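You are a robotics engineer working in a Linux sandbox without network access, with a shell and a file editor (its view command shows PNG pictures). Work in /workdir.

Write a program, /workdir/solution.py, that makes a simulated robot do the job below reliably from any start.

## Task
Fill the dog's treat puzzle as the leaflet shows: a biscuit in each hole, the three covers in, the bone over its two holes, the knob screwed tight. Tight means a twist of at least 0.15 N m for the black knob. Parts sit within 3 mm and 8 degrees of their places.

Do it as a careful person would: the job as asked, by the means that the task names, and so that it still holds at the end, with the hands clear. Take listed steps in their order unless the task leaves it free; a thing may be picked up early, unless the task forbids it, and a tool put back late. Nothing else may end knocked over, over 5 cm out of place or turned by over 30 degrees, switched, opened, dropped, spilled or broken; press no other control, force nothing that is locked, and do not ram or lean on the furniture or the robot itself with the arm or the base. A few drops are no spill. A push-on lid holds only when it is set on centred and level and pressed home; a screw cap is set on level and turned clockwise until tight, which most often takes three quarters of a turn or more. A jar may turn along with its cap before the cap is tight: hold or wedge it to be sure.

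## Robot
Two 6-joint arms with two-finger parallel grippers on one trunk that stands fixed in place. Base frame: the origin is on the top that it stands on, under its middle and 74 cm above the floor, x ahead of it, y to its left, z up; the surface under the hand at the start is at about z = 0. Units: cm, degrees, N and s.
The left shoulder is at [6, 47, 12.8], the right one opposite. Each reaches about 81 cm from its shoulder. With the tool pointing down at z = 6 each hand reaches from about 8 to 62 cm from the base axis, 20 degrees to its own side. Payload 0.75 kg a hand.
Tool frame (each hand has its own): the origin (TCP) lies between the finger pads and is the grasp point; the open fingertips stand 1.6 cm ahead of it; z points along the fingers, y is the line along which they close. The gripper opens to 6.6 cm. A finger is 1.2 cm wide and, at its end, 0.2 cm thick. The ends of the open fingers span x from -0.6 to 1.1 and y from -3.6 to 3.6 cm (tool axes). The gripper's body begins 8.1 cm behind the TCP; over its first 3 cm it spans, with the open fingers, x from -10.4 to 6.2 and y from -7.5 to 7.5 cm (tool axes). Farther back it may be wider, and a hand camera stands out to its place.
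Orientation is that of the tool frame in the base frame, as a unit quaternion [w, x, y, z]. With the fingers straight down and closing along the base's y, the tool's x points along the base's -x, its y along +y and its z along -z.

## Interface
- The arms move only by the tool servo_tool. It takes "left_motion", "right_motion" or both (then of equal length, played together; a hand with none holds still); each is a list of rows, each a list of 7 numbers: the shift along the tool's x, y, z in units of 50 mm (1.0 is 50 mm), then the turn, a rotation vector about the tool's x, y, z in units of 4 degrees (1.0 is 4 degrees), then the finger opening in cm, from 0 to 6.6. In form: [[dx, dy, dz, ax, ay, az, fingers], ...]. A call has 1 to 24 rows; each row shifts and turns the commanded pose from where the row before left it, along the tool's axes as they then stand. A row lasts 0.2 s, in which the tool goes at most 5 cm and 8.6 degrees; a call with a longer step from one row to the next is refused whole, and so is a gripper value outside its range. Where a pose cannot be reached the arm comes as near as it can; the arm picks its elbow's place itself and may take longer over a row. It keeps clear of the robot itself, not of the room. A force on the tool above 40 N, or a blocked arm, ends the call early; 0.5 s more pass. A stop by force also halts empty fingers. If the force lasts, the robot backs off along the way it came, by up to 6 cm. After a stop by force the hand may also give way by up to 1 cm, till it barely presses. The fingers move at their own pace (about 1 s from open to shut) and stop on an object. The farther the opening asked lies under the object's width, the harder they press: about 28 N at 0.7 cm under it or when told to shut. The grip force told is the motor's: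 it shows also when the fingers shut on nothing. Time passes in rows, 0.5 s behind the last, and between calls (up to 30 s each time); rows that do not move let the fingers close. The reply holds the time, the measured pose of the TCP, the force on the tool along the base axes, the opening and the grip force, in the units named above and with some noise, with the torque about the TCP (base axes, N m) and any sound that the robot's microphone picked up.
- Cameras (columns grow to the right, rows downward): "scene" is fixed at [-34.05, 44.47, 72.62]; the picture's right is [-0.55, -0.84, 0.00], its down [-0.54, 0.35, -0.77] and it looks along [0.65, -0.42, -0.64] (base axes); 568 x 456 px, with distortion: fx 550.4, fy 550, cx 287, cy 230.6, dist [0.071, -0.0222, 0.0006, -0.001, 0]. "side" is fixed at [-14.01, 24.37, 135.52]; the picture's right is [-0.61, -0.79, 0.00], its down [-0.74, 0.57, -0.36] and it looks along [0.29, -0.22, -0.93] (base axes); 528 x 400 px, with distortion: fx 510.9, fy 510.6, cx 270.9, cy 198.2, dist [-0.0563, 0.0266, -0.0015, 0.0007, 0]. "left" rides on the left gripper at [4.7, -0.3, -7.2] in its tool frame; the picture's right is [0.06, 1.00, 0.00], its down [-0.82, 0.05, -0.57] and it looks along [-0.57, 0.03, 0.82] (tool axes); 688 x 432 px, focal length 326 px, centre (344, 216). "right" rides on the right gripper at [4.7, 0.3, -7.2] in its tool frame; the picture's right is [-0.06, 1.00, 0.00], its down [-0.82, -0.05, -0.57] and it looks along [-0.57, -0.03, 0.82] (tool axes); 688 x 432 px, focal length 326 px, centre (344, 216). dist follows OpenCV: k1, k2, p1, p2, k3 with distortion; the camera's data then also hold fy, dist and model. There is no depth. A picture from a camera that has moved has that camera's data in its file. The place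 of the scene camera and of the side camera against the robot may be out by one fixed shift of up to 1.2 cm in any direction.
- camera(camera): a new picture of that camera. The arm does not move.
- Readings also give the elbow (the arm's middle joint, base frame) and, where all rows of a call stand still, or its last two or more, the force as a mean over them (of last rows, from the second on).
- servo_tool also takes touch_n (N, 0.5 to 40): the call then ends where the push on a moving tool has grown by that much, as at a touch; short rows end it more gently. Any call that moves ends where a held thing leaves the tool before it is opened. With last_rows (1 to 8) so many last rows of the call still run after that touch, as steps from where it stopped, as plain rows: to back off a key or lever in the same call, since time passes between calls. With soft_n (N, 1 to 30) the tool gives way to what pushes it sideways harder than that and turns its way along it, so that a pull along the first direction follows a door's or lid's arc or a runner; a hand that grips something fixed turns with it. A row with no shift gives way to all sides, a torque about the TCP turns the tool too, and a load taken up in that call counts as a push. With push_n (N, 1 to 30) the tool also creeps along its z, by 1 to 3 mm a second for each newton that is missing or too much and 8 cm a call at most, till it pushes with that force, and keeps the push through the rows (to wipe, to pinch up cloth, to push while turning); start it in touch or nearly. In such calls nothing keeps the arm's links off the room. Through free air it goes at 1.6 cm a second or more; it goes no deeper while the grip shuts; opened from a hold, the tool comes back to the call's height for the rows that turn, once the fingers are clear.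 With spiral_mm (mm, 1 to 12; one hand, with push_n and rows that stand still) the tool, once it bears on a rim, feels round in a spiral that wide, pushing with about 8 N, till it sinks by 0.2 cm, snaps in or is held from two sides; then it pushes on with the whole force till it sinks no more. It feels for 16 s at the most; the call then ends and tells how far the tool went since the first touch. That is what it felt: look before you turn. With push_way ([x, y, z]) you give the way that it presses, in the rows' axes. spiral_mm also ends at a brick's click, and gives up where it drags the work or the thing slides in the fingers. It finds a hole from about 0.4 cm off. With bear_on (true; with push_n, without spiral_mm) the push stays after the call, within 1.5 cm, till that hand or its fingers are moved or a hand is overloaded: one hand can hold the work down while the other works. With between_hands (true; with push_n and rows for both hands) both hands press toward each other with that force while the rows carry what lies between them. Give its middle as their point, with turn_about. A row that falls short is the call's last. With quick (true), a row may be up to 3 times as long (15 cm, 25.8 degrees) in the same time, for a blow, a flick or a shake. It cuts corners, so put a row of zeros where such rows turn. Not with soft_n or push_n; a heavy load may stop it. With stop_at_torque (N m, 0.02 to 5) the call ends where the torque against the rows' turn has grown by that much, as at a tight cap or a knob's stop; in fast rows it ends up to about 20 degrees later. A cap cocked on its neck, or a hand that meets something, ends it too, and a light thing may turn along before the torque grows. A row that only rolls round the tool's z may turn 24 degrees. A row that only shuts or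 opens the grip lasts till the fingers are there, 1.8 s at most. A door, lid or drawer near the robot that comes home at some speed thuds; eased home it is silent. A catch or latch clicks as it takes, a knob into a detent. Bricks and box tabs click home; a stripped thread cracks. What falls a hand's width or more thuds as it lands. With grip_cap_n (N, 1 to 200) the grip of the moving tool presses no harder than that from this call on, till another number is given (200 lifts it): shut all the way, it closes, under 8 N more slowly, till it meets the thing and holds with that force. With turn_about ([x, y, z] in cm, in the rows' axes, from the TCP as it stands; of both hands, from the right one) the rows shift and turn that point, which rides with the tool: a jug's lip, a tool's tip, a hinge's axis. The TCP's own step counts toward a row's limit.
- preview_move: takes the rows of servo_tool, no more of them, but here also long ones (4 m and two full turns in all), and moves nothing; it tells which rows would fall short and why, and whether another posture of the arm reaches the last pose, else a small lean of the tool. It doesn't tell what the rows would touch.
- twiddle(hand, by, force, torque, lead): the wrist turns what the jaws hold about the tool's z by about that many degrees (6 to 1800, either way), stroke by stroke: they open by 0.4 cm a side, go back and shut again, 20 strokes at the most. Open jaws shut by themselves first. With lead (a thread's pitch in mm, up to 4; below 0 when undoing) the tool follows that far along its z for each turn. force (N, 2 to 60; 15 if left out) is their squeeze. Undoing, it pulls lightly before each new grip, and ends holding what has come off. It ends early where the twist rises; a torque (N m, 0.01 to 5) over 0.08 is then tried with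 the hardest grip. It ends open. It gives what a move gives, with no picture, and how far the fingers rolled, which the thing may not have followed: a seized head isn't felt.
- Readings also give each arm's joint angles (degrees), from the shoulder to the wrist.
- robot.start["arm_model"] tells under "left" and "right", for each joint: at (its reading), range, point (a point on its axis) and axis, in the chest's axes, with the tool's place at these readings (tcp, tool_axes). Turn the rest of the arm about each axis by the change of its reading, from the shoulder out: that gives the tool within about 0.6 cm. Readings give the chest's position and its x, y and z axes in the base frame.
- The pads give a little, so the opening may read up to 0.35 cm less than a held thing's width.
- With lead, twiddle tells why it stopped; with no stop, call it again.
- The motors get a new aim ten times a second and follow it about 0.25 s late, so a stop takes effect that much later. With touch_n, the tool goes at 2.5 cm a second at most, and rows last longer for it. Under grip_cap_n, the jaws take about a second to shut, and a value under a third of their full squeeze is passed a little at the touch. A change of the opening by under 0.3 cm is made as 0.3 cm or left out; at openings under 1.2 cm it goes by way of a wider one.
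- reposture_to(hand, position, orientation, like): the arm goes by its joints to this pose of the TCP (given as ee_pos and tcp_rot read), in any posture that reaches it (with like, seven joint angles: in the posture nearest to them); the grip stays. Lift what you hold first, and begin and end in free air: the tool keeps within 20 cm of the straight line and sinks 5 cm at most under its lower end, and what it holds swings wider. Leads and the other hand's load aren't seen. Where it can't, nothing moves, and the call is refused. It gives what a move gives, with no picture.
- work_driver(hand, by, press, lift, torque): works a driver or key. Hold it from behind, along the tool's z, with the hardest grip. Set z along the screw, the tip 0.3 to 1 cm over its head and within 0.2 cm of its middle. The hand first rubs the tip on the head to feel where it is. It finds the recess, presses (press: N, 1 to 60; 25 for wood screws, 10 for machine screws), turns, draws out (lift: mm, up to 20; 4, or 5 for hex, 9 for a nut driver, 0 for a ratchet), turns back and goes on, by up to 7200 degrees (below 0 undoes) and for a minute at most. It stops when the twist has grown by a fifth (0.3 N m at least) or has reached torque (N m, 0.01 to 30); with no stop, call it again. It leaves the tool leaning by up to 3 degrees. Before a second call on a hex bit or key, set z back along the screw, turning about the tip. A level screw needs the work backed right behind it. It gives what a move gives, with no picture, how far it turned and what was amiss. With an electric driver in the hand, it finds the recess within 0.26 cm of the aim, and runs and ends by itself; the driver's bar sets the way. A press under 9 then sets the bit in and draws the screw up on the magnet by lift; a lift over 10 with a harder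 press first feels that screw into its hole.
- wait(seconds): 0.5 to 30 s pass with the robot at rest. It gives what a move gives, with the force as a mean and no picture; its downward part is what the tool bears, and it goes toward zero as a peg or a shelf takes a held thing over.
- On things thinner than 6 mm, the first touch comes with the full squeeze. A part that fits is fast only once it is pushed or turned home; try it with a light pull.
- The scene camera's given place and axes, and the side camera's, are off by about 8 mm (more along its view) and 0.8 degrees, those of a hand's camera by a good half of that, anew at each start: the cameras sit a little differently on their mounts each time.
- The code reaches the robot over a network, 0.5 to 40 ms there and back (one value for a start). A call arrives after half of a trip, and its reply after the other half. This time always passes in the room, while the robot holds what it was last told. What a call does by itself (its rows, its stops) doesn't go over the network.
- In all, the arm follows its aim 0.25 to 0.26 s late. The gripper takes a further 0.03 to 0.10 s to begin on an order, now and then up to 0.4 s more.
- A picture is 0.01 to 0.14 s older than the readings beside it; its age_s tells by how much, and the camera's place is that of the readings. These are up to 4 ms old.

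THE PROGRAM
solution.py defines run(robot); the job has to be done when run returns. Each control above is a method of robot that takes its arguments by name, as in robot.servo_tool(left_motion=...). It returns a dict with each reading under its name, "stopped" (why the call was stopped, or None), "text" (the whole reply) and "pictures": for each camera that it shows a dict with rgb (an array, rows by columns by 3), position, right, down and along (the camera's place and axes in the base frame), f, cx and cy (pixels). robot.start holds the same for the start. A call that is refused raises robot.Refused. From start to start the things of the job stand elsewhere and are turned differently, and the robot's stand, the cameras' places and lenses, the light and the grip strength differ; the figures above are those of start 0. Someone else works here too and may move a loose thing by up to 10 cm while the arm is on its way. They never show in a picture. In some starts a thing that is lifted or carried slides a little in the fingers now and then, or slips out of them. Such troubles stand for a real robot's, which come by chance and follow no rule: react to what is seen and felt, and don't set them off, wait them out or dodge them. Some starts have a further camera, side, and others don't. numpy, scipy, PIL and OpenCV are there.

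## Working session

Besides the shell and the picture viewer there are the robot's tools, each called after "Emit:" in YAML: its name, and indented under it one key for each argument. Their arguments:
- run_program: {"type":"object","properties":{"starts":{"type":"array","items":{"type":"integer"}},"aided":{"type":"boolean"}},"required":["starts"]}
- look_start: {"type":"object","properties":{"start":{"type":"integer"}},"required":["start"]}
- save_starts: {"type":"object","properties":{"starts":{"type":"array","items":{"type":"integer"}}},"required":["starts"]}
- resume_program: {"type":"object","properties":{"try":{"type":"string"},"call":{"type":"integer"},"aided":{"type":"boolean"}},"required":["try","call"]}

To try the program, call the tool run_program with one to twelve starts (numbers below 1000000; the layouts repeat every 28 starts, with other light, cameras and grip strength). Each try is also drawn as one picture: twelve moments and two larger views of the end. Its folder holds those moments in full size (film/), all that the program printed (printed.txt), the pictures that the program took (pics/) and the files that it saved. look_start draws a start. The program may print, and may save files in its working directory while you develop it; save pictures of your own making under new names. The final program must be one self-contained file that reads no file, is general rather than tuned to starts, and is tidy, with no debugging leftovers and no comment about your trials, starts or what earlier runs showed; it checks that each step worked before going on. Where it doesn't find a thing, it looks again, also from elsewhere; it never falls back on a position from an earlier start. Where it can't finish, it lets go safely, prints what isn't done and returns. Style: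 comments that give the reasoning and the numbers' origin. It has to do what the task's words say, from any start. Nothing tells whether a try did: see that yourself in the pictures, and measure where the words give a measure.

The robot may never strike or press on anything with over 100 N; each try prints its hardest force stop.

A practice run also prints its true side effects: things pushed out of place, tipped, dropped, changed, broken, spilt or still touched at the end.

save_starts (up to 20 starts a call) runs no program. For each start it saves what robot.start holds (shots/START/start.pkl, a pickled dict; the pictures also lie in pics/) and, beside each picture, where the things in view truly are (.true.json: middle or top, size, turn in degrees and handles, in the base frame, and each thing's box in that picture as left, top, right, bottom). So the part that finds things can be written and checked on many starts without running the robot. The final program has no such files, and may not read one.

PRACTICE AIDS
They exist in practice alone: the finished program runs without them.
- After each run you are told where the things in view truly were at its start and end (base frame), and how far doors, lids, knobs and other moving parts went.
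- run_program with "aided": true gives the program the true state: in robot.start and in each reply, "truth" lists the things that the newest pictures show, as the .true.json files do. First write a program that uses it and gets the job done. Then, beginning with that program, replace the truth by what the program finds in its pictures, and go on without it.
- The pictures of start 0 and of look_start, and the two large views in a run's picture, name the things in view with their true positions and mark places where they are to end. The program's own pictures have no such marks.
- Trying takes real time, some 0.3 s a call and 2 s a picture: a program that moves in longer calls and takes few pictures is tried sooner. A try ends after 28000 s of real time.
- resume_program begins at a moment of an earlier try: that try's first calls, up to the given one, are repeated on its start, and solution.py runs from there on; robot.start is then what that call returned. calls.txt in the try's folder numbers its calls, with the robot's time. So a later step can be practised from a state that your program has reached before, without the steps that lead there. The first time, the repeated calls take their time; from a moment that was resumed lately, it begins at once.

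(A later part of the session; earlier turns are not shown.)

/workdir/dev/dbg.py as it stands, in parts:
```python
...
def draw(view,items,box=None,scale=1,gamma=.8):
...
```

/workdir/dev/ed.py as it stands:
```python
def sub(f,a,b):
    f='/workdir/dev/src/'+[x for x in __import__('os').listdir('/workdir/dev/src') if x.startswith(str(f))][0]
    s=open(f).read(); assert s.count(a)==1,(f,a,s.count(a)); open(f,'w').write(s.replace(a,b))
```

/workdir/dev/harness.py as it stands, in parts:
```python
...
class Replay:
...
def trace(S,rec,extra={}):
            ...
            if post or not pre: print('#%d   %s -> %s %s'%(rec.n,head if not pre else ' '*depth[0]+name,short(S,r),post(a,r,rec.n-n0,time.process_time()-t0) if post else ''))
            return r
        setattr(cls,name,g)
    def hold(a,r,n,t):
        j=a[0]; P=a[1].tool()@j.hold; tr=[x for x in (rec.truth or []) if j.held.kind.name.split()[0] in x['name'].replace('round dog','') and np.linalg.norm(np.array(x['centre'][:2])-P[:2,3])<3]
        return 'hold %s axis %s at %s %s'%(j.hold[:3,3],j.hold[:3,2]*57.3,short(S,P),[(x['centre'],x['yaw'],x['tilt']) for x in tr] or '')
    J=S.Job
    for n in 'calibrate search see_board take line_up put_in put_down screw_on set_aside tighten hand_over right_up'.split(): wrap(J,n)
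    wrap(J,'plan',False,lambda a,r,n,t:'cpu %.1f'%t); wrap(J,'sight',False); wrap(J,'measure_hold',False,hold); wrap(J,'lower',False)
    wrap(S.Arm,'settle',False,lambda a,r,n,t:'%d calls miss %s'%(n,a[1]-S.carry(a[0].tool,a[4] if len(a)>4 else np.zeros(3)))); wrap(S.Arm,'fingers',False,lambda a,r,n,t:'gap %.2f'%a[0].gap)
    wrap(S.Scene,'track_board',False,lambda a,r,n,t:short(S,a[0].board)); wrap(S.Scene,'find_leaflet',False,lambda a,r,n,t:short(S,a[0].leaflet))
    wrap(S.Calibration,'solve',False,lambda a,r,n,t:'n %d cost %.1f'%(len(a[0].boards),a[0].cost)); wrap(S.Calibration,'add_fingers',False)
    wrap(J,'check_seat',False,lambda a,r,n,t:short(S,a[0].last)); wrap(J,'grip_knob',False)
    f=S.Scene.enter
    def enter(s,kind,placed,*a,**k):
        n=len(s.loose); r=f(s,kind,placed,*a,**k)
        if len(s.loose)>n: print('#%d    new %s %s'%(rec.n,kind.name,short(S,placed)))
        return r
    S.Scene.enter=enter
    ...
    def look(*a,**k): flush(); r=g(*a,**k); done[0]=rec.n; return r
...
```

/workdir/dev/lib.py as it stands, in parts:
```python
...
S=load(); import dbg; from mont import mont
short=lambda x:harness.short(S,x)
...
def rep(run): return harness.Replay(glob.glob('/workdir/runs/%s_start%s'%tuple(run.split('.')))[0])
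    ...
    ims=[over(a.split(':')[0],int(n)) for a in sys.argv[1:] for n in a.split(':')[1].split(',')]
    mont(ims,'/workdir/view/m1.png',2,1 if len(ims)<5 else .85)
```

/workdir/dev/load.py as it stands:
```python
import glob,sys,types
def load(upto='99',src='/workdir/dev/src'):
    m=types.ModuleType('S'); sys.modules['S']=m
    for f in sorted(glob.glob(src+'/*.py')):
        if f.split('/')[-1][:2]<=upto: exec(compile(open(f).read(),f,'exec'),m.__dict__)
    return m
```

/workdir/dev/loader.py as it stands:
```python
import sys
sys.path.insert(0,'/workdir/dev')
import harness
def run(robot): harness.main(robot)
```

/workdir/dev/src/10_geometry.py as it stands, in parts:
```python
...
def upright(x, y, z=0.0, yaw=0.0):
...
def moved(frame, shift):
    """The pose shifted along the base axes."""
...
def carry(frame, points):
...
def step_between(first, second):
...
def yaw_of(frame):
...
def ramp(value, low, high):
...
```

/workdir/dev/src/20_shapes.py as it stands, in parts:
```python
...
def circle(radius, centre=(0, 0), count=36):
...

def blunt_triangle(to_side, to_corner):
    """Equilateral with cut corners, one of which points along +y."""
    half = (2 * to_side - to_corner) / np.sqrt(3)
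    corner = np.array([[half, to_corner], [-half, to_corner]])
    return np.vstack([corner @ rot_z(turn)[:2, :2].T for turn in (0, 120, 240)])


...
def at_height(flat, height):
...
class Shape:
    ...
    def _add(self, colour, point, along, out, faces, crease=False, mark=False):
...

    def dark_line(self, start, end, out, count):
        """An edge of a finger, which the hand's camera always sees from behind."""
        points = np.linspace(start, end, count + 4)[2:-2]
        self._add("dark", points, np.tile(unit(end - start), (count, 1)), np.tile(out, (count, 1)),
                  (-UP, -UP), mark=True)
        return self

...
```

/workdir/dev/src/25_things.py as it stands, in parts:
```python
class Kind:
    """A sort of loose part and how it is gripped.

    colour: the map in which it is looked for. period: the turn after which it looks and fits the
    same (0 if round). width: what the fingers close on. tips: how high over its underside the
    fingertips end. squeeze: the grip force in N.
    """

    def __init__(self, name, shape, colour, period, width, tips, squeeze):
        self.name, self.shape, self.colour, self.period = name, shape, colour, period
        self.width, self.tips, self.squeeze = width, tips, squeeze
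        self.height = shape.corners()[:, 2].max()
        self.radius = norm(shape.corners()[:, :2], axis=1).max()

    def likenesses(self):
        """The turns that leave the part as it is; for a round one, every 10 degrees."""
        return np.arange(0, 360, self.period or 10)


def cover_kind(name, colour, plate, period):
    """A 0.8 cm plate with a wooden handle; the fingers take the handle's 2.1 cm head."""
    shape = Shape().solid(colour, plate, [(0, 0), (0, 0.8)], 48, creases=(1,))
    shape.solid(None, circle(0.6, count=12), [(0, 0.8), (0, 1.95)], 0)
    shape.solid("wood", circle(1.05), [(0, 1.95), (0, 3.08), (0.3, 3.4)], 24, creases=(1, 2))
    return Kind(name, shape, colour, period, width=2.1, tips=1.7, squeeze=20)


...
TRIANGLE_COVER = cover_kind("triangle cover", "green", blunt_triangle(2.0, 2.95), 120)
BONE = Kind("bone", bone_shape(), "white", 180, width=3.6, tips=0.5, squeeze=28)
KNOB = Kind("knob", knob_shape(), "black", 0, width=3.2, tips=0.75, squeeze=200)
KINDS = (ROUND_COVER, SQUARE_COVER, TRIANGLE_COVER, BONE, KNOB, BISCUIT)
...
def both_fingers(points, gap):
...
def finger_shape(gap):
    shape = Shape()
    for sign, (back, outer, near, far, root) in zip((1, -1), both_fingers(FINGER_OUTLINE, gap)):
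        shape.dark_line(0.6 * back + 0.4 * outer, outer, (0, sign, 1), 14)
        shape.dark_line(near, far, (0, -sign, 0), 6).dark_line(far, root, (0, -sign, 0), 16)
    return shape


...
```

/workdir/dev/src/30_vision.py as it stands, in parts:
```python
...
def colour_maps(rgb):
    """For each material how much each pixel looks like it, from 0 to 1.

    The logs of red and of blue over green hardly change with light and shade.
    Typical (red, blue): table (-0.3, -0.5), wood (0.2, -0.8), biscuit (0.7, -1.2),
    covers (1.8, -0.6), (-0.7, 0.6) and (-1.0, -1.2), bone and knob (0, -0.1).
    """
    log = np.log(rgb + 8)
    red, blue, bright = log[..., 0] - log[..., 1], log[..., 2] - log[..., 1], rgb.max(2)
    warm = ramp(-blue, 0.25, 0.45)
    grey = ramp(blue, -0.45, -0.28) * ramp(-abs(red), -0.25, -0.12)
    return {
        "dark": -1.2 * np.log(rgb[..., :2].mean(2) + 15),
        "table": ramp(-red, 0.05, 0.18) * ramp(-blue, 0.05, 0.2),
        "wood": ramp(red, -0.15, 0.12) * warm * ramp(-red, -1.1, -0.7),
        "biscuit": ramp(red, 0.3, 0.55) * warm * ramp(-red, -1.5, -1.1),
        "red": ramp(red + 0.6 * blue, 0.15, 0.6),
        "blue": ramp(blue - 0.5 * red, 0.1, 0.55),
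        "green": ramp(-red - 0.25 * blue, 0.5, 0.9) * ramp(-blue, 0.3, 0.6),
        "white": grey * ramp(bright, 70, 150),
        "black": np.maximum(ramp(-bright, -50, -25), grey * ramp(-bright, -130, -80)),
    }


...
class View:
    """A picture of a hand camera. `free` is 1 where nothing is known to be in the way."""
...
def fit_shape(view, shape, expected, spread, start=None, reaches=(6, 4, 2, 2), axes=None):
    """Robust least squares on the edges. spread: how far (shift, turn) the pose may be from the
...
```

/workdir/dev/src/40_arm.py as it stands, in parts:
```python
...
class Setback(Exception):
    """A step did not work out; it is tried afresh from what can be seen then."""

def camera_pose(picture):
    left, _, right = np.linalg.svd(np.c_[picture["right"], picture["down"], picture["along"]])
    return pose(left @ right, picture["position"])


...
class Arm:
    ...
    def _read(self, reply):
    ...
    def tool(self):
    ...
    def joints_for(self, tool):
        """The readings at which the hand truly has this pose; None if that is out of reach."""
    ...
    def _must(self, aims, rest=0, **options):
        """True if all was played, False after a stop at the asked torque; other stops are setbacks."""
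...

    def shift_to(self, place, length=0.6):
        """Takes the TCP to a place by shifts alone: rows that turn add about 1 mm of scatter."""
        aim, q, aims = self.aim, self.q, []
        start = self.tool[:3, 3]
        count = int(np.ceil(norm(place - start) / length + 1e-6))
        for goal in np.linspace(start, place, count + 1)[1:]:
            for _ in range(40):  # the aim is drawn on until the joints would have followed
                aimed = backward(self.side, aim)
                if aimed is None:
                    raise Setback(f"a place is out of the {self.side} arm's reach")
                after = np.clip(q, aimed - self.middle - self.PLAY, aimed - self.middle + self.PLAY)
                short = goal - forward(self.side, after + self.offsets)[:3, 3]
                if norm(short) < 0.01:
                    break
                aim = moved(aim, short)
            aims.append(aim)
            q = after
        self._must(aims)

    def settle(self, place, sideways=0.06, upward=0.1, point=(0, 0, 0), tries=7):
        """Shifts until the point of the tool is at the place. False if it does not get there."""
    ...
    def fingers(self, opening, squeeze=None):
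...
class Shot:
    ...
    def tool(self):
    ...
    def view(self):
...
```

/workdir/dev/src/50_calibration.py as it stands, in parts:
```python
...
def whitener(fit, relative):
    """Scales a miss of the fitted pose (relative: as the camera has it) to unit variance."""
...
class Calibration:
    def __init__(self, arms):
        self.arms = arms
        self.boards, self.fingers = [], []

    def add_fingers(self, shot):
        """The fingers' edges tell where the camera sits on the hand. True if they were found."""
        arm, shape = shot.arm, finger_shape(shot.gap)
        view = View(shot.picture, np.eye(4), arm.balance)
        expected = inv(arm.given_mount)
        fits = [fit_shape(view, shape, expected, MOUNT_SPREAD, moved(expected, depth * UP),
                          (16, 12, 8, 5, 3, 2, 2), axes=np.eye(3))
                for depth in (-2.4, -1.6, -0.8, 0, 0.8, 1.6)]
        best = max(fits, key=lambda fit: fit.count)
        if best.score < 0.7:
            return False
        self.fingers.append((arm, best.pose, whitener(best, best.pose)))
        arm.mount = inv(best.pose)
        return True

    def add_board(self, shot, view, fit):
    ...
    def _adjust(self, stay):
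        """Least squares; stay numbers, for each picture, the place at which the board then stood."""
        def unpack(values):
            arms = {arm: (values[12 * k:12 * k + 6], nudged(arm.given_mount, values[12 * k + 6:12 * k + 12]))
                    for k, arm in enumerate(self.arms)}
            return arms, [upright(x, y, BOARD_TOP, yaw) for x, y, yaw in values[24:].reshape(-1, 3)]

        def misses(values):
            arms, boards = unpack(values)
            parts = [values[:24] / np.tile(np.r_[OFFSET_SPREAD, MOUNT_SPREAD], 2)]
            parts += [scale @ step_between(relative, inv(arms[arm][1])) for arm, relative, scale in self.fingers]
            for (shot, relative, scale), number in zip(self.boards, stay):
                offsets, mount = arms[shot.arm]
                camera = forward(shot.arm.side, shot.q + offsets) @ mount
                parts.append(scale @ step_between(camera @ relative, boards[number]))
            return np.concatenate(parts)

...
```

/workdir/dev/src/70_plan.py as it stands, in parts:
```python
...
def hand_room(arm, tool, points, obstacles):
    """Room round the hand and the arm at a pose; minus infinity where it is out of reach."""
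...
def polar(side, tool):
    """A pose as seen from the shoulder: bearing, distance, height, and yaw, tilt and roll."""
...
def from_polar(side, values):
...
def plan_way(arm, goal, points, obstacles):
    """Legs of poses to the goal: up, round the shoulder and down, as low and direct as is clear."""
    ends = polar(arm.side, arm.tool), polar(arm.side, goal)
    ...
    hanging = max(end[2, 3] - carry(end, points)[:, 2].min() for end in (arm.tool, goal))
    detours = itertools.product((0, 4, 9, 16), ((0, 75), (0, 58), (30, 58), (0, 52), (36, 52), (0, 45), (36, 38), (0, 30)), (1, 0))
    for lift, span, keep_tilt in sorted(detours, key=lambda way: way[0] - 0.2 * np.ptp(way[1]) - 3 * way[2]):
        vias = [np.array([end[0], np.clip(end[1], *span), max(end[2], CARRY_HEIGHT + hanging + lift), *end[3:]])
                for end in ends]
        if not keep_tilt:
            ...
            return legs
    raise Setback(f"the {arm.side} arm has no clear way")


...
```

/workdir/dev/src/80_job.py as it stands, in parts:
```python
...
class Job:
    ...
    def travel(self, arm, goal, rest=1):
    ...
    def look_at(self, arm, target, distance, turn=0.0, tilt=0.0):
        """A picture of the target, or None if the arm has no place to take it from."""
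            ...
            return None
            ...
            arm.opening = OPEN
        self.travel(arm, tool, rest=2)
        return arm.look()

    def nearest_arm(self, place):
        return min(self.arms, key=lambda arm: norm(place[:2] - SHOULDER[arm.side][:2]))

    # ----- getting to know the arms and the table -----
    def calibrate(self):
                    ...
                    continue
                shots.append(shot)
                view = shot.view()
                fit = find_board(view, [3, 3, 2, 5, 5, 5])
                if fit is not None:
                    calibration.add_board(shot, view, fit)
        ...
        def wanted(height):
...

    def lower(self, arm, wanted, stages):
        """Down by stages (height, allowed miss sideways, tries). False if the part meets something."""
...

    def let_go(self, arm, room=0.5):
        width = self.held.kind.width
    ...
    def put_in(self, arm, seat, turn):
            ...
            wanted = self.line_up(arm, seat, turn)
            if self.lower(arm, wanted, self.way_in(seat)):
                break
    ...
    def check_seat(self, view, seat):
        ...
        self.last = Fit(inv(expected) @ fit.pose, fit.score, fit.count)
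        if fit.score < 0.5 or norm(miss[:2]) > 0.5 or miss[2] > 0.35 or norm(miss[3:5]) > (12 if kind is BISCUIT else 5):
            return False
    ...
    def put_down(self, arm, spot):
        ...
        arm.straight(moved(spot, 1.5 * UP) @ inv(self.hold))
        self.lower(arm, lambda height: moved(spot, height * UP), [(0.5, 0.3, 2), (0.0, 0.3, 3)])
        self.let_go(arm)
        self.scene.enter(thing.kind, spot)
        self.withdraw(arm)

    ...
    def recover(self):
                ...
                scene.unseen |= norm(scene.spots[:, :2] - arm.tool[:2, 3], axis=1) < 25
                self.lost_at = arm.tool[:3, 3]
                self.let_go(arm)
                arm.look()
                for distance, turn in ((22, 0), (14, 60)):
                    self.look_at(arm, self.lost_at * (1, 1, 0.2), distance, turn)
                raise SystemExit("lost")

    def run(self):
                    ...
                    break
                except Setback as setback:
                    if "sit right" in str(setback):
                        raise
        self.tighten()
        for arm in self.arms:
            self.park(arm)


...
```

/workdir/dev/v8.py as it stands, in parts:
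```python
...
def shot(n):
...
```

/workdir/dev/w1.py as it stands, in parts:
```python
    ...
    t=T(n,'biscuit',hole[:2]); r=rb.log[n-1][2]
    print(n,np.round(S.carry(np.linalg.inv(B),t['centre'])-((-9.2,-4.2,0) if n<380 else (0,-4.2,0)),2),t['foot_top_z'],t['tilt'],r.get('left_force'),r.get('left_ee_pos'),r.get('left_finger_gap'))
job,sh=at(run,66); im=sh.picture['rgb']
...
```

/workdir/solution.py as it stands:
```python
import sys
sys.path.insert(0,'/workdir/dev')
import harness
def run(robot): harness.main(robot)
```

```bash
cd /workdir/dev; export OMP_NUM_THREADS=1; cat > w4.py <<'E'
from lib import *
run='017.6'; rb=rep(run); job=S.Job(rb); arm=job.arms[0]
ims=[]
for n in (4,6,8,11,13,15,17,19,21):
    rb.i=n-2; arm._read(rb.servo_tool()); shot=arm.look()
    shape=S.finger_shape(shot.gap); view=S.View(shot.picture,np.eye(4),arm.balance); expected=S.inv(arm.given_mount)
    fits=[S.fit_shape(view,shape,expected,S.MOUNT_SPREAD,S.moved(expected,d*S.UP),(16,12,8,5,3,2,2),axes=np.eye(3)) for d in (-2.4,-1.6,-.8,0,.8,1.6)]
    print(n,[(f.count,tuple(np.round(S.inv(f.pose)[:3,3],2).tolist())) for f in fits])
    if n in (4,21):
        best=max(fits,key=lambda f:f.count); ims.append(dbg.draw(view,[(shape,best.pose)]))
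cv2.imwrite('/workdir/view/m1.png',np.vstack([cv2.resize(i[100:400],None,fx=2,fy=2,interpolation=cv2.INTER_CUBIC) for i in ims])[...,::-1])
E
python w4.py; cat dbg.py mont.py
```

```text
4 [(16, (3.38, -0.47, -5.0)), (45, (4.54, 0.29, -6.05)), (37, (4.53, -0.2, -6.23)), (63, (4.56, -0.4, -5.98)), (51, (5.06, -0.15, -7.41)), (48, (5.16, -0.29, -7.78))]
6 [(16, (3.35, -0.5, -4.99)), (13, (3.27, -0.52, -5.25)), (60, (4.58, -0.38, -5.98)), (60, (4.58, -0.38, -5.98)), (71, (4.94, 0.04, -6.92)), (71, (4.94, 0.04, -6.92))]
8 [(25, (3.69, -0.25, -5.28)), (27, (3.93, -0.48, -5.72)), (45, (4.57, -0.2, -6.1)), (62, (4.56, -0.4, -5.98)), (50, (5.19, -0.3, -7.87)), (51, (5.2, -0.31, -7.88))]
11 [(16, (3.28, -0.55, -4.93)), (20, (3.6, -0.76, -5.53)), (62, (4.56, -0.4, -5.98)), (62, (4.56, -0.4, -5.98)), (47, (5.2, -0.32, -7.92)), (47, (5.2, -0.32, -7.92))]
13 [(16, (3.46, -0.42, -4.97)), (21, (3.3, -1.03, -4.11)), (68, (4.94, 0.04, -6.93)), (68, (4.94, 0.04, -6.94)), (50, (5.17, -0.28, -7.81)), (50, (5.17, -0.29, -7.81))]
15 [(17, (3.39, -0.46, -4.92)), (26, (3.61, -0.78, -4.78)), (45, (4.56, -0.2, -6.11)), (63, (4.56, -0.4, -5.98)), (72, (4.93, 0.06, -6.93)), (39, (5.16, -0.11, -7.53))]
17 [(20, (3.23, -0.56, -5.27)), (32, (4.39, -0.22, -7.0)), (32, (4.39, -0.22, -7.0)), (71, (4.93, 0.04, -6.93)), (71, (4.93, 0.04, -6.93)), (70, (4.93, 0.04, -6.93))]
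19 [(13, (3.17, -0.53, -5.56)), (20, (3.22, -1.02, -4.57)), (55, (4.6, -0.35, -5.98)), (72, (4.94, 0.04, -6.92)), (50, (5.15, -0.25, -7.72)), (50, (5.15, -0.25, -7.72))]
21 [(17, (3.84, -0.23, -6.57)), (20, (4.2, -0.14, -6.84)), (49, (4.43, -0.08, -5.83)), (72, (4.93, 0.03, -6.94)), (72, (4.93, 0.03, -6.93)), (72, (4.93, 0.03, -6.94))]
import numpy as np,cv2,sys
S=sys.modules['S']
np.set_printoptions(precision=2,suppress=True,linewidth=220)
def img(view,gamma=.8): return (255*np.clip((view.shade**2-2)/255,0,1)**gamma)[...,::-1].astype(np.uint8).copy()
def draw(view,items,box=None,scale=1,gamma=.8):
    im=img(view,gamma); im[(view.free<.5)&(np.indices(im.shape[:2]).sum(0)%8==0)]=(90,60,60); o=np.zeros(2)
    if box:
        c=np.round(view.project(S.carry(items[0][1],items[0][0].corners().mean(0)))); c=np.clip(c,box,np.array(im.shape[1::-1])-box).astype(int); o=c-box; im=im[o[1]:o[1]+2*box,o[0]:o[0]+2*box]
    im=cv2.resize(im,None,fx=scale,fy=scale,interpolation=cv2.INTER_CUBIC)
    for sh,T in items:
        e=S.find_edges(view,sh,T,2)
        if e is None: continue
        r=((e['found']-e['pixel'])*e['normal']).sum(1)
        for p,h,x in zip(e['pixel'],e['hit'],r): cv2.circle(im,tuple(int(a) for a in np.round(((p-o+.5)*scale-.5)*8)),7,(255,255,0) if h and abs(x)<1.2 else (255,0,255),-1,cv2.LINE_AA,3)
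    return im
import sys, cv2, numpy as np, os
def mont(files,out,cols=3,scale=1.0,crop=None):
    ims=[]
    for f in files:
        im=cv2.imread(f) if isinstance(f,str) else f[0]
        lab=os.path.basename(f) if isinstance(f,str) else f[1]
        if crop: im=im[crop[1]:crop[3],crop[0]:crop[2]]
        if scale!=1: im=cv2.resize(im,None,fx=scale,fy=scale,interpolation=cv2.INTER_CUBIC if scale>1 else cv2.INTER_AREA)
        im=im.copy(); cv2.putText(im,lab,(4,im.shape[0]-6),0,0.5,(0,255,255),1); ims.append(im)
    H=max(i.shape[0] for i in ims); W=max(i.shape[1] for i in ims)
    rows=(len(ims)+cols-1)//cols; M=np.zeros((rows*H,cols*W,3),np.uint8)
    for k,im in enumerate(ims): M[k//cols*H:k//cols*H+im.shape[0],k%cols*W:k%cols*W+im.shape[1]]=im
    cv2.imwrite(out,M)
if __name__=='__main__':
    import argparse
    a=argparse.ArgumentParser(); a.add_argument('f',nargs='+'); a.add_argument('-o',default='/workdir/view/m.png'); a.add_argument('-c',type=int,default=3); a.add_argument('-s',type=float,default=1); a.add_argument('-k',type=int,nargs=4)
    a=a.parse_args(); mont(a.f,a.o,a.c,a.s,a.k)
```

View /workdir/view/m1.png

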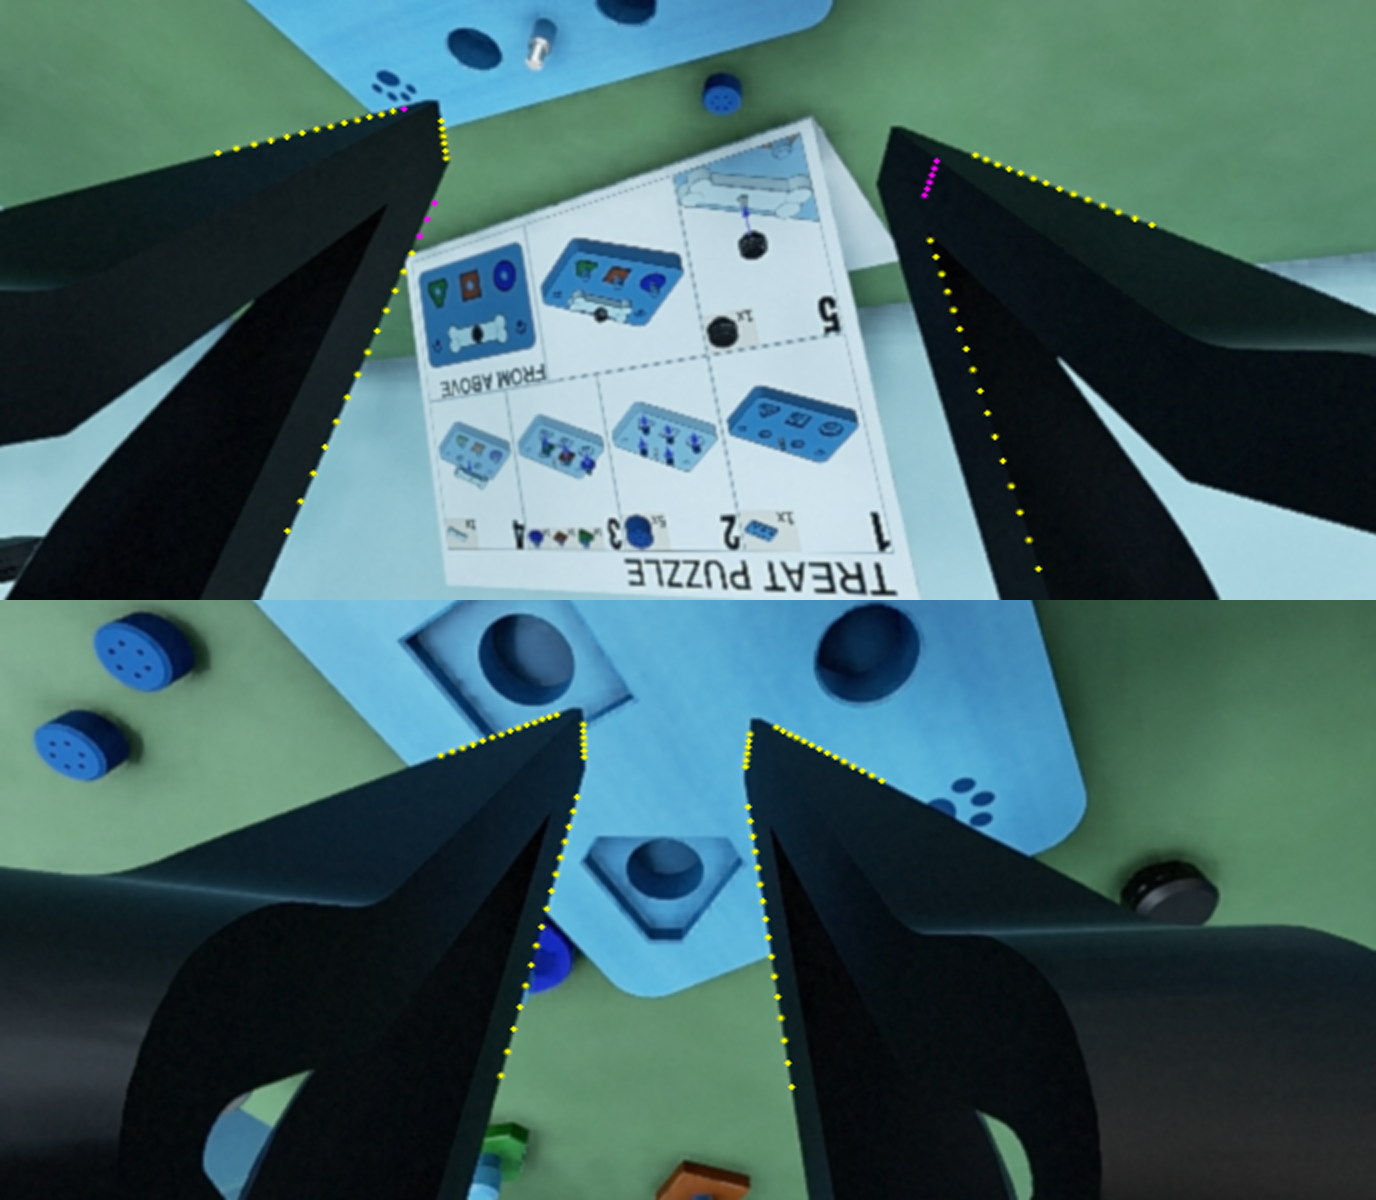

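```bash
cd /workdir/dev; export OMP_NUM_THREADS=1; tail -19 ../runs/017_start0/out.txt | cut -c1-190; cat > w5.py <<'E'
from lib import *
import sys
def calls(run,a,b,name,seat,side):
    rb=rep(run)
    for n in range(a,b+1):
        nm,kw,r=rb.log[n-1]; tr=r.get('truth',[])
        B=[t for t in tr if 'board' in t['name']]; c=[t for t in tr if name in t['name']]
        if not B or not c: print(n,nm); continue
        B=S.upright(*B[0]['centre'][:2],3.5,B[0]['yaw']); hole=S.carry(B,(*seat,0))
        t=min(c,key=lambda t:np.linalg.norm(np.array(t['centre'][:2])-hole[:2]))
        rows=np.array(kw.get(side+'_motion',[[0]*7])).sum(0)
        print(n,nm[:5],'rows',rows[:3]*5,'off',np.array(t['centre'][:2])-hole[:2],'foot',t['foot_top_z'][0],'yaw %.0f'%(t['yaw']-S.yaw_of(B)),'tilt',t['tilt'],r.get(side+'_force'),r.get(side+'_ee_pos'))
if __name__=='__main__': calls('017.0',340,354,'triangle',(9.2,-4.8),'right')
E
python w5.py
```

```text
    try: job.run()
         ~~~~~~~^^
  File "/workdir/dev/src/80_job.py", line 456, in run
    self.fill(seat)
    ~~~~~~~~~^^^^^^
  File "/workdir/dev/harness.py", line 91, in g
    return f(job,*a,**k)
  File "/workdir/dev/src/80_job.py", line 416, in fill
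    self.put_in(move.arm, seat, move.turn)
    ~~~~~~~~~~~^^^^^^^^^^^^^^^^^^^^^^^^^^^
  File "/workdir/dev/harness.py", line 91, in g
    return f(job,*a,**k)
  File "/workdir/dev/harness.py", line 51, in g
    try: r=f(*a,**k)
           ~^^^^^^^^
  File "/workdir/dev/src/80_job.py", line 272, in put_in
    raise Setback(f"the {seat.name} does not sit right")
S.Setback: the triangle cover does not sit right
calls 355 pics 96 wall 483 cpu 22
340 servo rows [0. 0. 0.] off [  1.31 -26.2 ] foot 0.0 yaw 144 tilt 0 [1.3, 0.4, 2.3] [27.71, -31.49, 3.34]
341 servo rows [-0.52 -0.39 -2.07] off [  1.21 -26.1 ] foot 1.2 yaw 144 tilt 1 [-0.9, 0.3, -5.5] [27.76, -31.41, 4.65]
342 servo rows [ 0.21 -0.12 -7.41] off [  1.31 -26.2 ] foot 8.5 yaw 144 tilt 1 [1.0, -0.4, -4.7] [27.83, -31.55, 11.87]
343 servo rows [-19.09  17.52   0.15] off [-0.29  0.3 ] foot 8.2 yaw 121 tilt 1 [-3.3, -9.9, -2.6] [25.97, -5.11, 11.66]
344 camer rows [0 0 0] off [-0.29  0.3 ] foot 8.2 yaw 121 tilt 1 None None
345 servo rows [ 0.1  -0.33  3.89] off [-0.29  0.5 ] foot 4.7 yaw 121 tilt 1 [-0.9, 1.1, 3.1] [26.03, -4.93, 8.18]
346 servo rows [0.17 0.36 0.54] off [-0.29  0.5 ] foot 4.1 yaw 121 tilt 1 [1.0, 1.1, 2.1] [25.99, -4.93, 7.58]
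347 camer rows [0 0 0] off [-0.29  0.5 ] foot 4.1 yaw 121 tilt 1 None None
348 servo rows [-0.06  0.04  0.45] off [-0.29  0.5 ] foot 3.6 yaw 121 tilt 1 [0.4, -0.6, 3.0] [26.03, -4.84, 7.1]
349 servo rows [ 0.05 -0.02  0.92] off [-0.29  0.5 ] foot 3.2 yaw 121 tilt 1 [-0.5, -0.9, 10.0] [26.03, -4.84, 6.7]
350 servo rows [ 0.06 -0.02  0.52] off [-0.29  0.5 ] foot 3.2 yaw 121 tilt 1 [1.3, 1.7, 12.8] [26.07, -4.79, 6.43]
351 servo rows [ 0.09 -0.02  0.25] off [-0.29  0.5 ] foot 3.2 yaw 121 tilt 1 [1.0, 2.8, 11.6] [26.08, -4.75, 6.21]
352 servo rows [0. 0. 0.] off [-0.19  0.3 ] foot 2.7 yaw 120 tilt 7 [0.3, -0.5, -0.1] [26.13, -4.77, 6.21]
353 servo rows [-0.72 -0.12 -4.08] off [-0.19  0.3 ] foot 2.7 yaw 120 tilt 7 [-0.6, 0.4, -5.0] [26.03, -4.99, 7.92]
354 servo rows [ 0.06  0.1  -2.51] off [-0.19  0.3 ] foot 2.7 yaw 120 tilt 7 [0.2, 1.8, -4.3] [26.08, -4.9, 10.39]
```

```bash
cd /workdir/dev; grep -n "^#34[3-9]\|^#35" ../runs/017_start0/out.txt | cut -c1-220; grep -h "settle" ../runs/017_start{0,3}/out.txt | grep " 0.06 0.10" | sed 's/.*->//' | cut -c1-60
```

```text
238:#344     measure_hold _ -> None hold [ 0.08 -0.06  3.46] axis [  0.29   0.72 -57.29] at [25.67 -5.16 8.21|17.5 2.0] [([25.7, -4.8, 9.9], 19.0, 1)]
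239:#344     track_board _ -> True [32.36 3.04 3.48|-102.3 0.1]
240:#346     settle [25.71 -4.93  4.2 ] 0.10 0.20 [ 0.08 -0.06  3.46] -> True 1 calls miss [0.03 0.01 0.06]
241:#347     measure_hold _ -> None hold [ 0.08 -0.07  3.48] axis [  0.08   1.03 -57.29] at [25.63 -4.92 4.13|17.7 0.6] [([25.7, -4.6, 5.9], 19.0, 1)]
242:#347     track_board _ -> True [32.35 3.05 3.46|-102.3 0.1]
243:#348     settle [25.7  -4.91  3.67] 0.06 0.10 [ 0.08 -0.07  3.48] 8 -> True 1 calls miss [-0.03 -0.05  0.03]
244:#351     settle [25.7  -4.91  2.72] 0.25 0.10 [ 0.08 -0.07  3.48] 3 -> True 3 calls miss [-0.11 -0.19 -0.03]
245:#351    lower R _ ((0.20 0.06 8) (-0.75 0.25 3)) -> True 
246:#352    fingers 3.10 -> None gap 3.06
247:#355     track_board _ -> True [32.37 3.03 3.49|-102.4 0.2]
248:#355    check_seat _ triangle cover -> False fit[-0.04 -0.04 0.32|0.8 6.4] s0.87 n97
249:#355 SETBACK in put_in: the triangle cover does not sit right
 True 8 calls miss [-0.04 -0.   -0.03]
 True 4 calls miss [ 0.01 -0.05  0.  ]
 True 1 calls miss [-0.03 -0.05  0.03]
 True 6 calls miss [-0.03 -0.04 -0.03]
```

```bash
cd /workdir/dev; export OMP_NUM_THREADS=1
cat > w6.py <<'E'
from lib import *
import pickle,time,itertools
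class R: pass
def starts(expected,ds,xs): return [S.moved(expected,(x,0,d)) for d in ds for x in xs]
res=[]
for s in range(40):
    r=R(); r.start=pickle.load(open(f'/workdir/shots/{s}/start.pkl','rb'))
    for side in ('left','right'):
        arm=S.Arm(r,side); shape=S.finger_shape(arm.gap); view=S.View(r.start['pictures'][side],np.eye(4),arm.balance); e=S.inv(arm.given_mount)
        row=[]
        for name in 'AB':
            if name=='B': view.maps['dark']=np.minimum(view.maps['dark'],-1.2*np.log(50))
            fits=[S.fit_shape(view,shape,e,S.MOUNT_SPREAD,st,(16,12,8,5,3,2,2),axes=np.eye(3)) for st in starts(e,np.arange(-2.4,2.1,.4),(0,))]
            best=max(fits,key=lambda f:f.count); row+= [best.count,sum(f.count>=best.count-2 for f in fits),*S.step_between(arm.given_mount,S.inv(best.pose))[:3]]
        res.append(row)
res=np.array(res); print(np.sort(res[:,0])[:12],np.sort(res[:,1])[:20]); print(np.sort(res[:,5])[:12],np.sort(res[:,6])[:20]); print(res[:,7:].std(0),res[:,7:].min(0),res[:,7:].max(0)); print(np.sort(abs(res[:,2:5]-res[:,7:]).max(1))[-8:])
E
time python w6.py
```

```text
[42. 43. 59. 60. 63. 64. 67. 67. 67. 68. 68. 69.] [1. 1. 2. 2. 2. 2. 2. 2. 2. 2. 2. 2. 3. 3. 3. 3. 3. 4. 4. 4.]
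[43. 62. 63. 64. 65. 66. 67. 67. 67. 67. 68. 68.] [2. 2. 3. 3. 3. 4. 4. 5. 5. 5. 5. 5. 5. 5. 5. 6. 6. 6. 6. 6.]
[0.29 0.25 0.57] [-0.94 -0.72 -1.84] [0.68 0.44 2.05]
[0.   0.   0.   0.01 0.01 0.89 0.96 0.97]
real	0m14.315s
user	0m14.142s
sys	0m0.120s
```

```bash
cd /workdir/dev; export OMP_NUM_THREADS=1; cat > w7.py <<'E'
from lib import *
rb=rep('017.4'); rb.i=0; job=S.Job(rb)
f=S.plan_way
def g(arm,goal,points,obst):
    try: return f(arm,goal,points,obst)
    except S.Setback:
        print('from',S.polar(arm.side,arm.tool),arm.q,S.hand_room(arm,arm.tool,points,obst)); print('to',S.polar(arm.side,goal),arm.joints_for(goal),S.hand_room(arm,goal,points,obst),obst.area.ravel(),short(job.scene.leaflet),short(job.scene.board))
        a,b=S.polar(arm.side,arm.tool),S.polar(arm.side,goal)
        for v in np.linspace(a,b,8): t=S.from_polar(arm.side,v); print(v,arm.joints_for(t),S.hand_room(arm,t,points,obst))
        raise
S.plan_way=g
try: job.calibrate()
except S.Setback as e: print(e)
E
python w7.py
```

```text
from [ 40.24  35.48  23.33  61.43 -17.93  -0.06] [ 31.38  -5.28  97.72  15.98  82.35 -69.71] 2.0
to [ 63.24  34.67  23.16 -61.31 -18.     0.  ] [ 73.47  -6.77  99.66 -18.21  81.99  75.02] 2.0 [ -6. -55.  70.  55.] [61.00 -10.00 0.00|0.0 0.0] [30.93 -15.17 3.50|-14.4 0.0]
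[ 40.24  35.48  23.33  61.43 -17.93  -0.06] [ 31.38  -5.28  97.72  15.98  82.35 -69.71] 2.0
[ 43.53  35.37  23.3   43.89 -17.94  -0.05] [ 36.24  -8.57 101.28  13.28  76.87 -51.11] 1.3836951723859627
[ 46.81  35.25  23.28  26.36 -17.95  -0.04] [ 42.13 -11.11 103.92   8.65  72.54 -30.74] 0.21022313948114402
[ 50.1   35.14  23.26   8.82 -17.96  -0.03] [ 48.8  -12.59 105.42   2.39  70.09  -8.82] -0.681061069500096
[ 53.38  35.02  23.23  -8.71 -17.97  -0.02] [ 55.79 -12.81 105.68  -4.53  70.05  13.74] -1.0102715998785428
[ 56.67  34.9   23.21 -26.24 -17.98  -0.02] [ 62.52 -11.76 104.71 -10.81  72.41  35.74] -0.6011196564109724
[ 59.95  34.79  23.19 -43.78 -17.99  -0.01] [ 68.5   -9.64 102.63 -15.49  76.64  56.25] 0.5294834573812182
[ 63.24  34.67  23.16 -61.31 -18.     0.  ] [ 73.47  -6.77  99.66 -18.21  81.99  75.02] 2.0
the right arm has no clear way
```

```bash
cd /workdir/dev; export OMP_NUM_THREADS=1; cat > e1.py <<'E'
from ed import sub
# fingers
sub(30,'''        "dark": -1.2 * np.log(rgb[..., :2].mean(2) + 15),
''','''        "dark": dark,
        "finger": np.minimum(dark, -1.2 * np.log(50)),  # without the edges between a finger's own faces
''')
sub(30,'''    warm = ramp(-blue, 0.25, 0.45)
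''','''    dark = -1.2 * np.log(rgb[..., :2].mean(2) + 15)
    warm = ramp(-blue, 0.25, 0.45)
''')
sub(20,'''        self._add("dark", points, np.tile''','''        self._add("finger", points, np.tile''')
sub(20,'def dark_line(','def finger_edge(')
sub(25,'''        shape.dark_line(0.6''','''        shape.finger_edge(0.6''')
sub(25,'''shape.dark_line(near, far, (0, -sign, 0), 6).dark_line(''','''shape.finger_edge(near, far, (0, -sign, 0), 6).finger_edge(''')
sub(50,'self.boards, self.fingers = [], []','self.boards, self.fingers = [], {}')
sub(50,'''        """The fingers' edges tell where the camera sits on the hand. True if they were found."""''','''        """The fingers' edges tell where the camera sits on the hand. Something dark behind them
        can mislead the fit, so only the best picture of each opening is kept."""''')
sub(50,'''                for depth in (-2.4, -1.6, -0.8, 0, 0.8, 1.6)]
        best = max(fits, key=lambda fit: fit.count)
        if best.score < 0.7:
            return False
        self.fingers.append((arm, best.pose, whitener(best, best.pose)))
        arm.mount = inv(best.pose)
        return True
''','''                for depth in np.arange(-2.8, 2.5, 0.4)]
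        best, key = max(fits, key=lambda fit: fit.count), (arm, shot.gap > OPEN / 2)
        if best.score > 0.9 and (key not in self.fingers or best.count > self.fingers[key].count):
            self.fingers[key] = best
            arm.mount = inv(best.pose)
''')
sub(50,'''            parts += [scale @ step_between(relative, inv(arms[arm][1])) for arm, relative, scale in self.fingers]
''','''            parts += [scale @ step_between(relative, inv(arms[arm][1])) for arm, relative, scale in fingers]
''')
sub(50,'''        def unpack(values):''','''        fingers = [(arm, fit.pose, whitener(fit, fit.pose)) for (arm, _), fit in self.fingers.items()]

        def unpack(values):''')
sub(80,'''                shots.append(shot)
                view = shot.view()
''','''                shots.append(shot)
                calibration.add_fingers(shot)
                view = shot.view()
''')
sub(70,'''    detours = itertools.product((0, 4, 9, 16), ((0, 75), (0, 58), (30, 58), (0, 52), (36, 52), (0, 45), (36, 38), (0, 30)), (1, 0))
''','''    spans = ((0, 75), (0, 58), (30, 58), (0, 52), (36, 52), (42, 56), (0, 45), (36, 38), (0, 30))
    detours = itertools.product((0, 4, 9, 16), spans, (1, 0))
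''')
sub(70,'''    raise Setback(f"the {arm.side} arm has no clear way")''','''    raise NoWay(f"the {arm.side} arm has no clear way")''')
sub(40,'''def camera_pose(picture):''','''class NoWay(Setback):
    """A move could not be planned; nothing has moved."""


def camera_pose(picture):''')
sub(80,'''        self.travel(arm, tool, rest=2)
        return arm.look()
''','''        try:
            self.travel(arm, tool, rest=2)
        except NoWay:
            return None
        return arm.look()
''')
# shifting through several places
sub(40,'''    def shift_to(self, place, length=0.6):
        """Takes the TCP to a place by shifts alone: rows that turn add about 1 mm of scatter."""
        aim, q, aims = self.aim, self.q, []
        start = self.tool[:3, 3]
        count = int(np.ceil(norm(place - start) / length + 1e-6))
        for goal in np.linspace(start, place, count + 1)[1:]:
''','''    def shift_to(self, *places, free=True):
        """Takes the TCP through places by shifts alone: rows that turn add about 1 mm of scatter."""
        aim, q, aims, goals = self.aim, self.q, [], [self.tool[:3, 3]]
        for place in places:
            goals += list(np.linspace(goals[-1], place, int(np.ceil(norm(place - goals[-1]) / 0.6 + 1e-6)) + 1)[1:])
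        for goal in goals[1:]:
''')
sub(40,'''            q = after
        self._must(aims)
''','''            q = after
        self._must(aims, free=free)
''')
sub(25,'tips=1.7, squeeze=20)','tips=1.7, squeeze=FIRM)')
sub(25,'tips=0.5, squeeze=28)','tips=0.5, squeeze=FIRM)')
sub(25,'tips=0.75, squeeze=200)','tips=0.75, squeeze=FIRM)')
sub(25,'class Kind:','''FIRM = 200  # as a cap on the grip force: none, which leaves about 28 N


class Kind:''')
s=open('src/80_job.py').read()
a=s.index('    def lower(self'); b=s.index('    def let_go(')
s=s[:a]+'''    def lower(self, arm, place):
        """Takes the part straight down to a place. False if it stays caught on something.

        The arm gives 1.4 N for each mm that its aim lies deeper, so steps of 0.6 cm press with
        8 N at most. That does not overcome the joints' friction sideways: a part that is caught
        on a chamfer is led round in a small circle, and slides in when pushed the right way.
        """
        point, circles, radius = self.hold[:3, 3], [0.3, 0.15], 0.0
        while True:
            before = carry(arm.tool, point)
            if before[2] < place[2] + 0.2:
                return True
            goal = arm.tool[:3, 3] + np.r_[place[:2] - before[:2], max(place[2] - before[2] - radius, -0.6)]
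            ring = goal + at_height(circle(radius, count=8), 0) if radius else []
            arm.shift_to(*ring, goal, free=False)
            after = carry(arm.tool, point)[2]
            if after < max(before[2] - 0.15, place[2] + 0.2):
                radius = 0.0
            elif circles:
                radius = circles.pop()
            else:
                return False

    def way_in(self, seat):
        """Pairs of heights: the part is centred exactly at the first and then lowered to the second."""
        if seat.kind is BISCUIT:  # as deep as the fingertips can follow; it drops the last centimetre
            tips = carry(inv(self.hold), np.vstack(both_fingers(FINGER_HULL, BISCUIT.width)))[:, 2].min()
            return [(seat.rim + 0.2, seat.rim - tips + 0.05)]
        if seat.kind is BONE:  # the stud widens into a sleeve 1.5 cm over the board
            return [(seat.rim + 0.2, seat.rim - 0.6), (1.7, -0.05)]
        return [(seat.rim + 0.2, (THREAD_START if seat.kind is KNOB else seat.local[2, 3]) - 0.05)]

    def insert(self, arm, seat, wanted):
        for over, down in self.way_in(seat):
            arm.settle(wanted(over)[:3, 3], 0.1 if seat.kind is BISCUIT else 0.06, 0.12, self.hold[:3, 3], tries=8)
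            if not self.lower(arm, wanted(down)[:3, 3]):
                return False
        return True

'''+s[b:]
s=s.replace('''            if self.lower(arm, wanted, self.way_in(seat)):''','''            if self.insert(arm, seat, wanted):''')
s=s.replace('''        self.lower(arm, lambda height: moved(spot, height * UP), [(0.5, 0.3, 2), (0.0, 0.3, 3)])
''','''        arm.settle(spot[:3, 3] + 0.5 * UP, 0.3, 0.15, self.hold[:3, 3], tries=3)
        self.lower(arm, spot[:3, 3] - 0.05 * UP)
''')
s=s.replace('''        if fit.score < 0.5 or norm(miss[:2]) > 0.5 or miss[2] > 0.35 or norm(miss[3:5]) > (12 if kind is BISCUIT else 5):''','''        if fit.score < 0.3 or norm(miss[:2]) > 0.5 or miss[2] > 0.6 or norm(miss[3:5]) > (15 if kind is BISCUIT else 5):''')
s=s.replace('''                self.lost_at = arm.tool[:3, 3]
                self.let_go(arm)
                arm.look()
                for distance, turn in ((22, 0), (14, 60)):
                    self.look_at(arm, self.lost_at * (1, 1, 0.2), distance, turn)
                raise SystemExit("lost")
''','''                self.let_go(arm)
                arm.look()
''')
s=s.replace('''                except Setback as setback:
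                    if "sit right" in str(setback):
                        raise
''','''                except Setback as setback:
                    if "sit right" in str(setback):
                        seat.filled = True
                        break
                    if "to be seen" in str(setback):
                        raise
''')
open('src/80_job.py','w').write(s)
E
python e1.py && sed -i "s/wrap(S.Calibration,'add_fingers',False)/wrap(J,'insert',False)/; s/wrap(J,'lower',False)/wrap(J,'lower',False,lambda a,r,n,t:'%d calls miss %s'%(n,a[2]-S.carry(a[1].tool,a[0].hold[:3,3])))/" harness.py && python -c "
from load import load; load()" && cp loader.py ../solution.py
```

```text
(no output)
```

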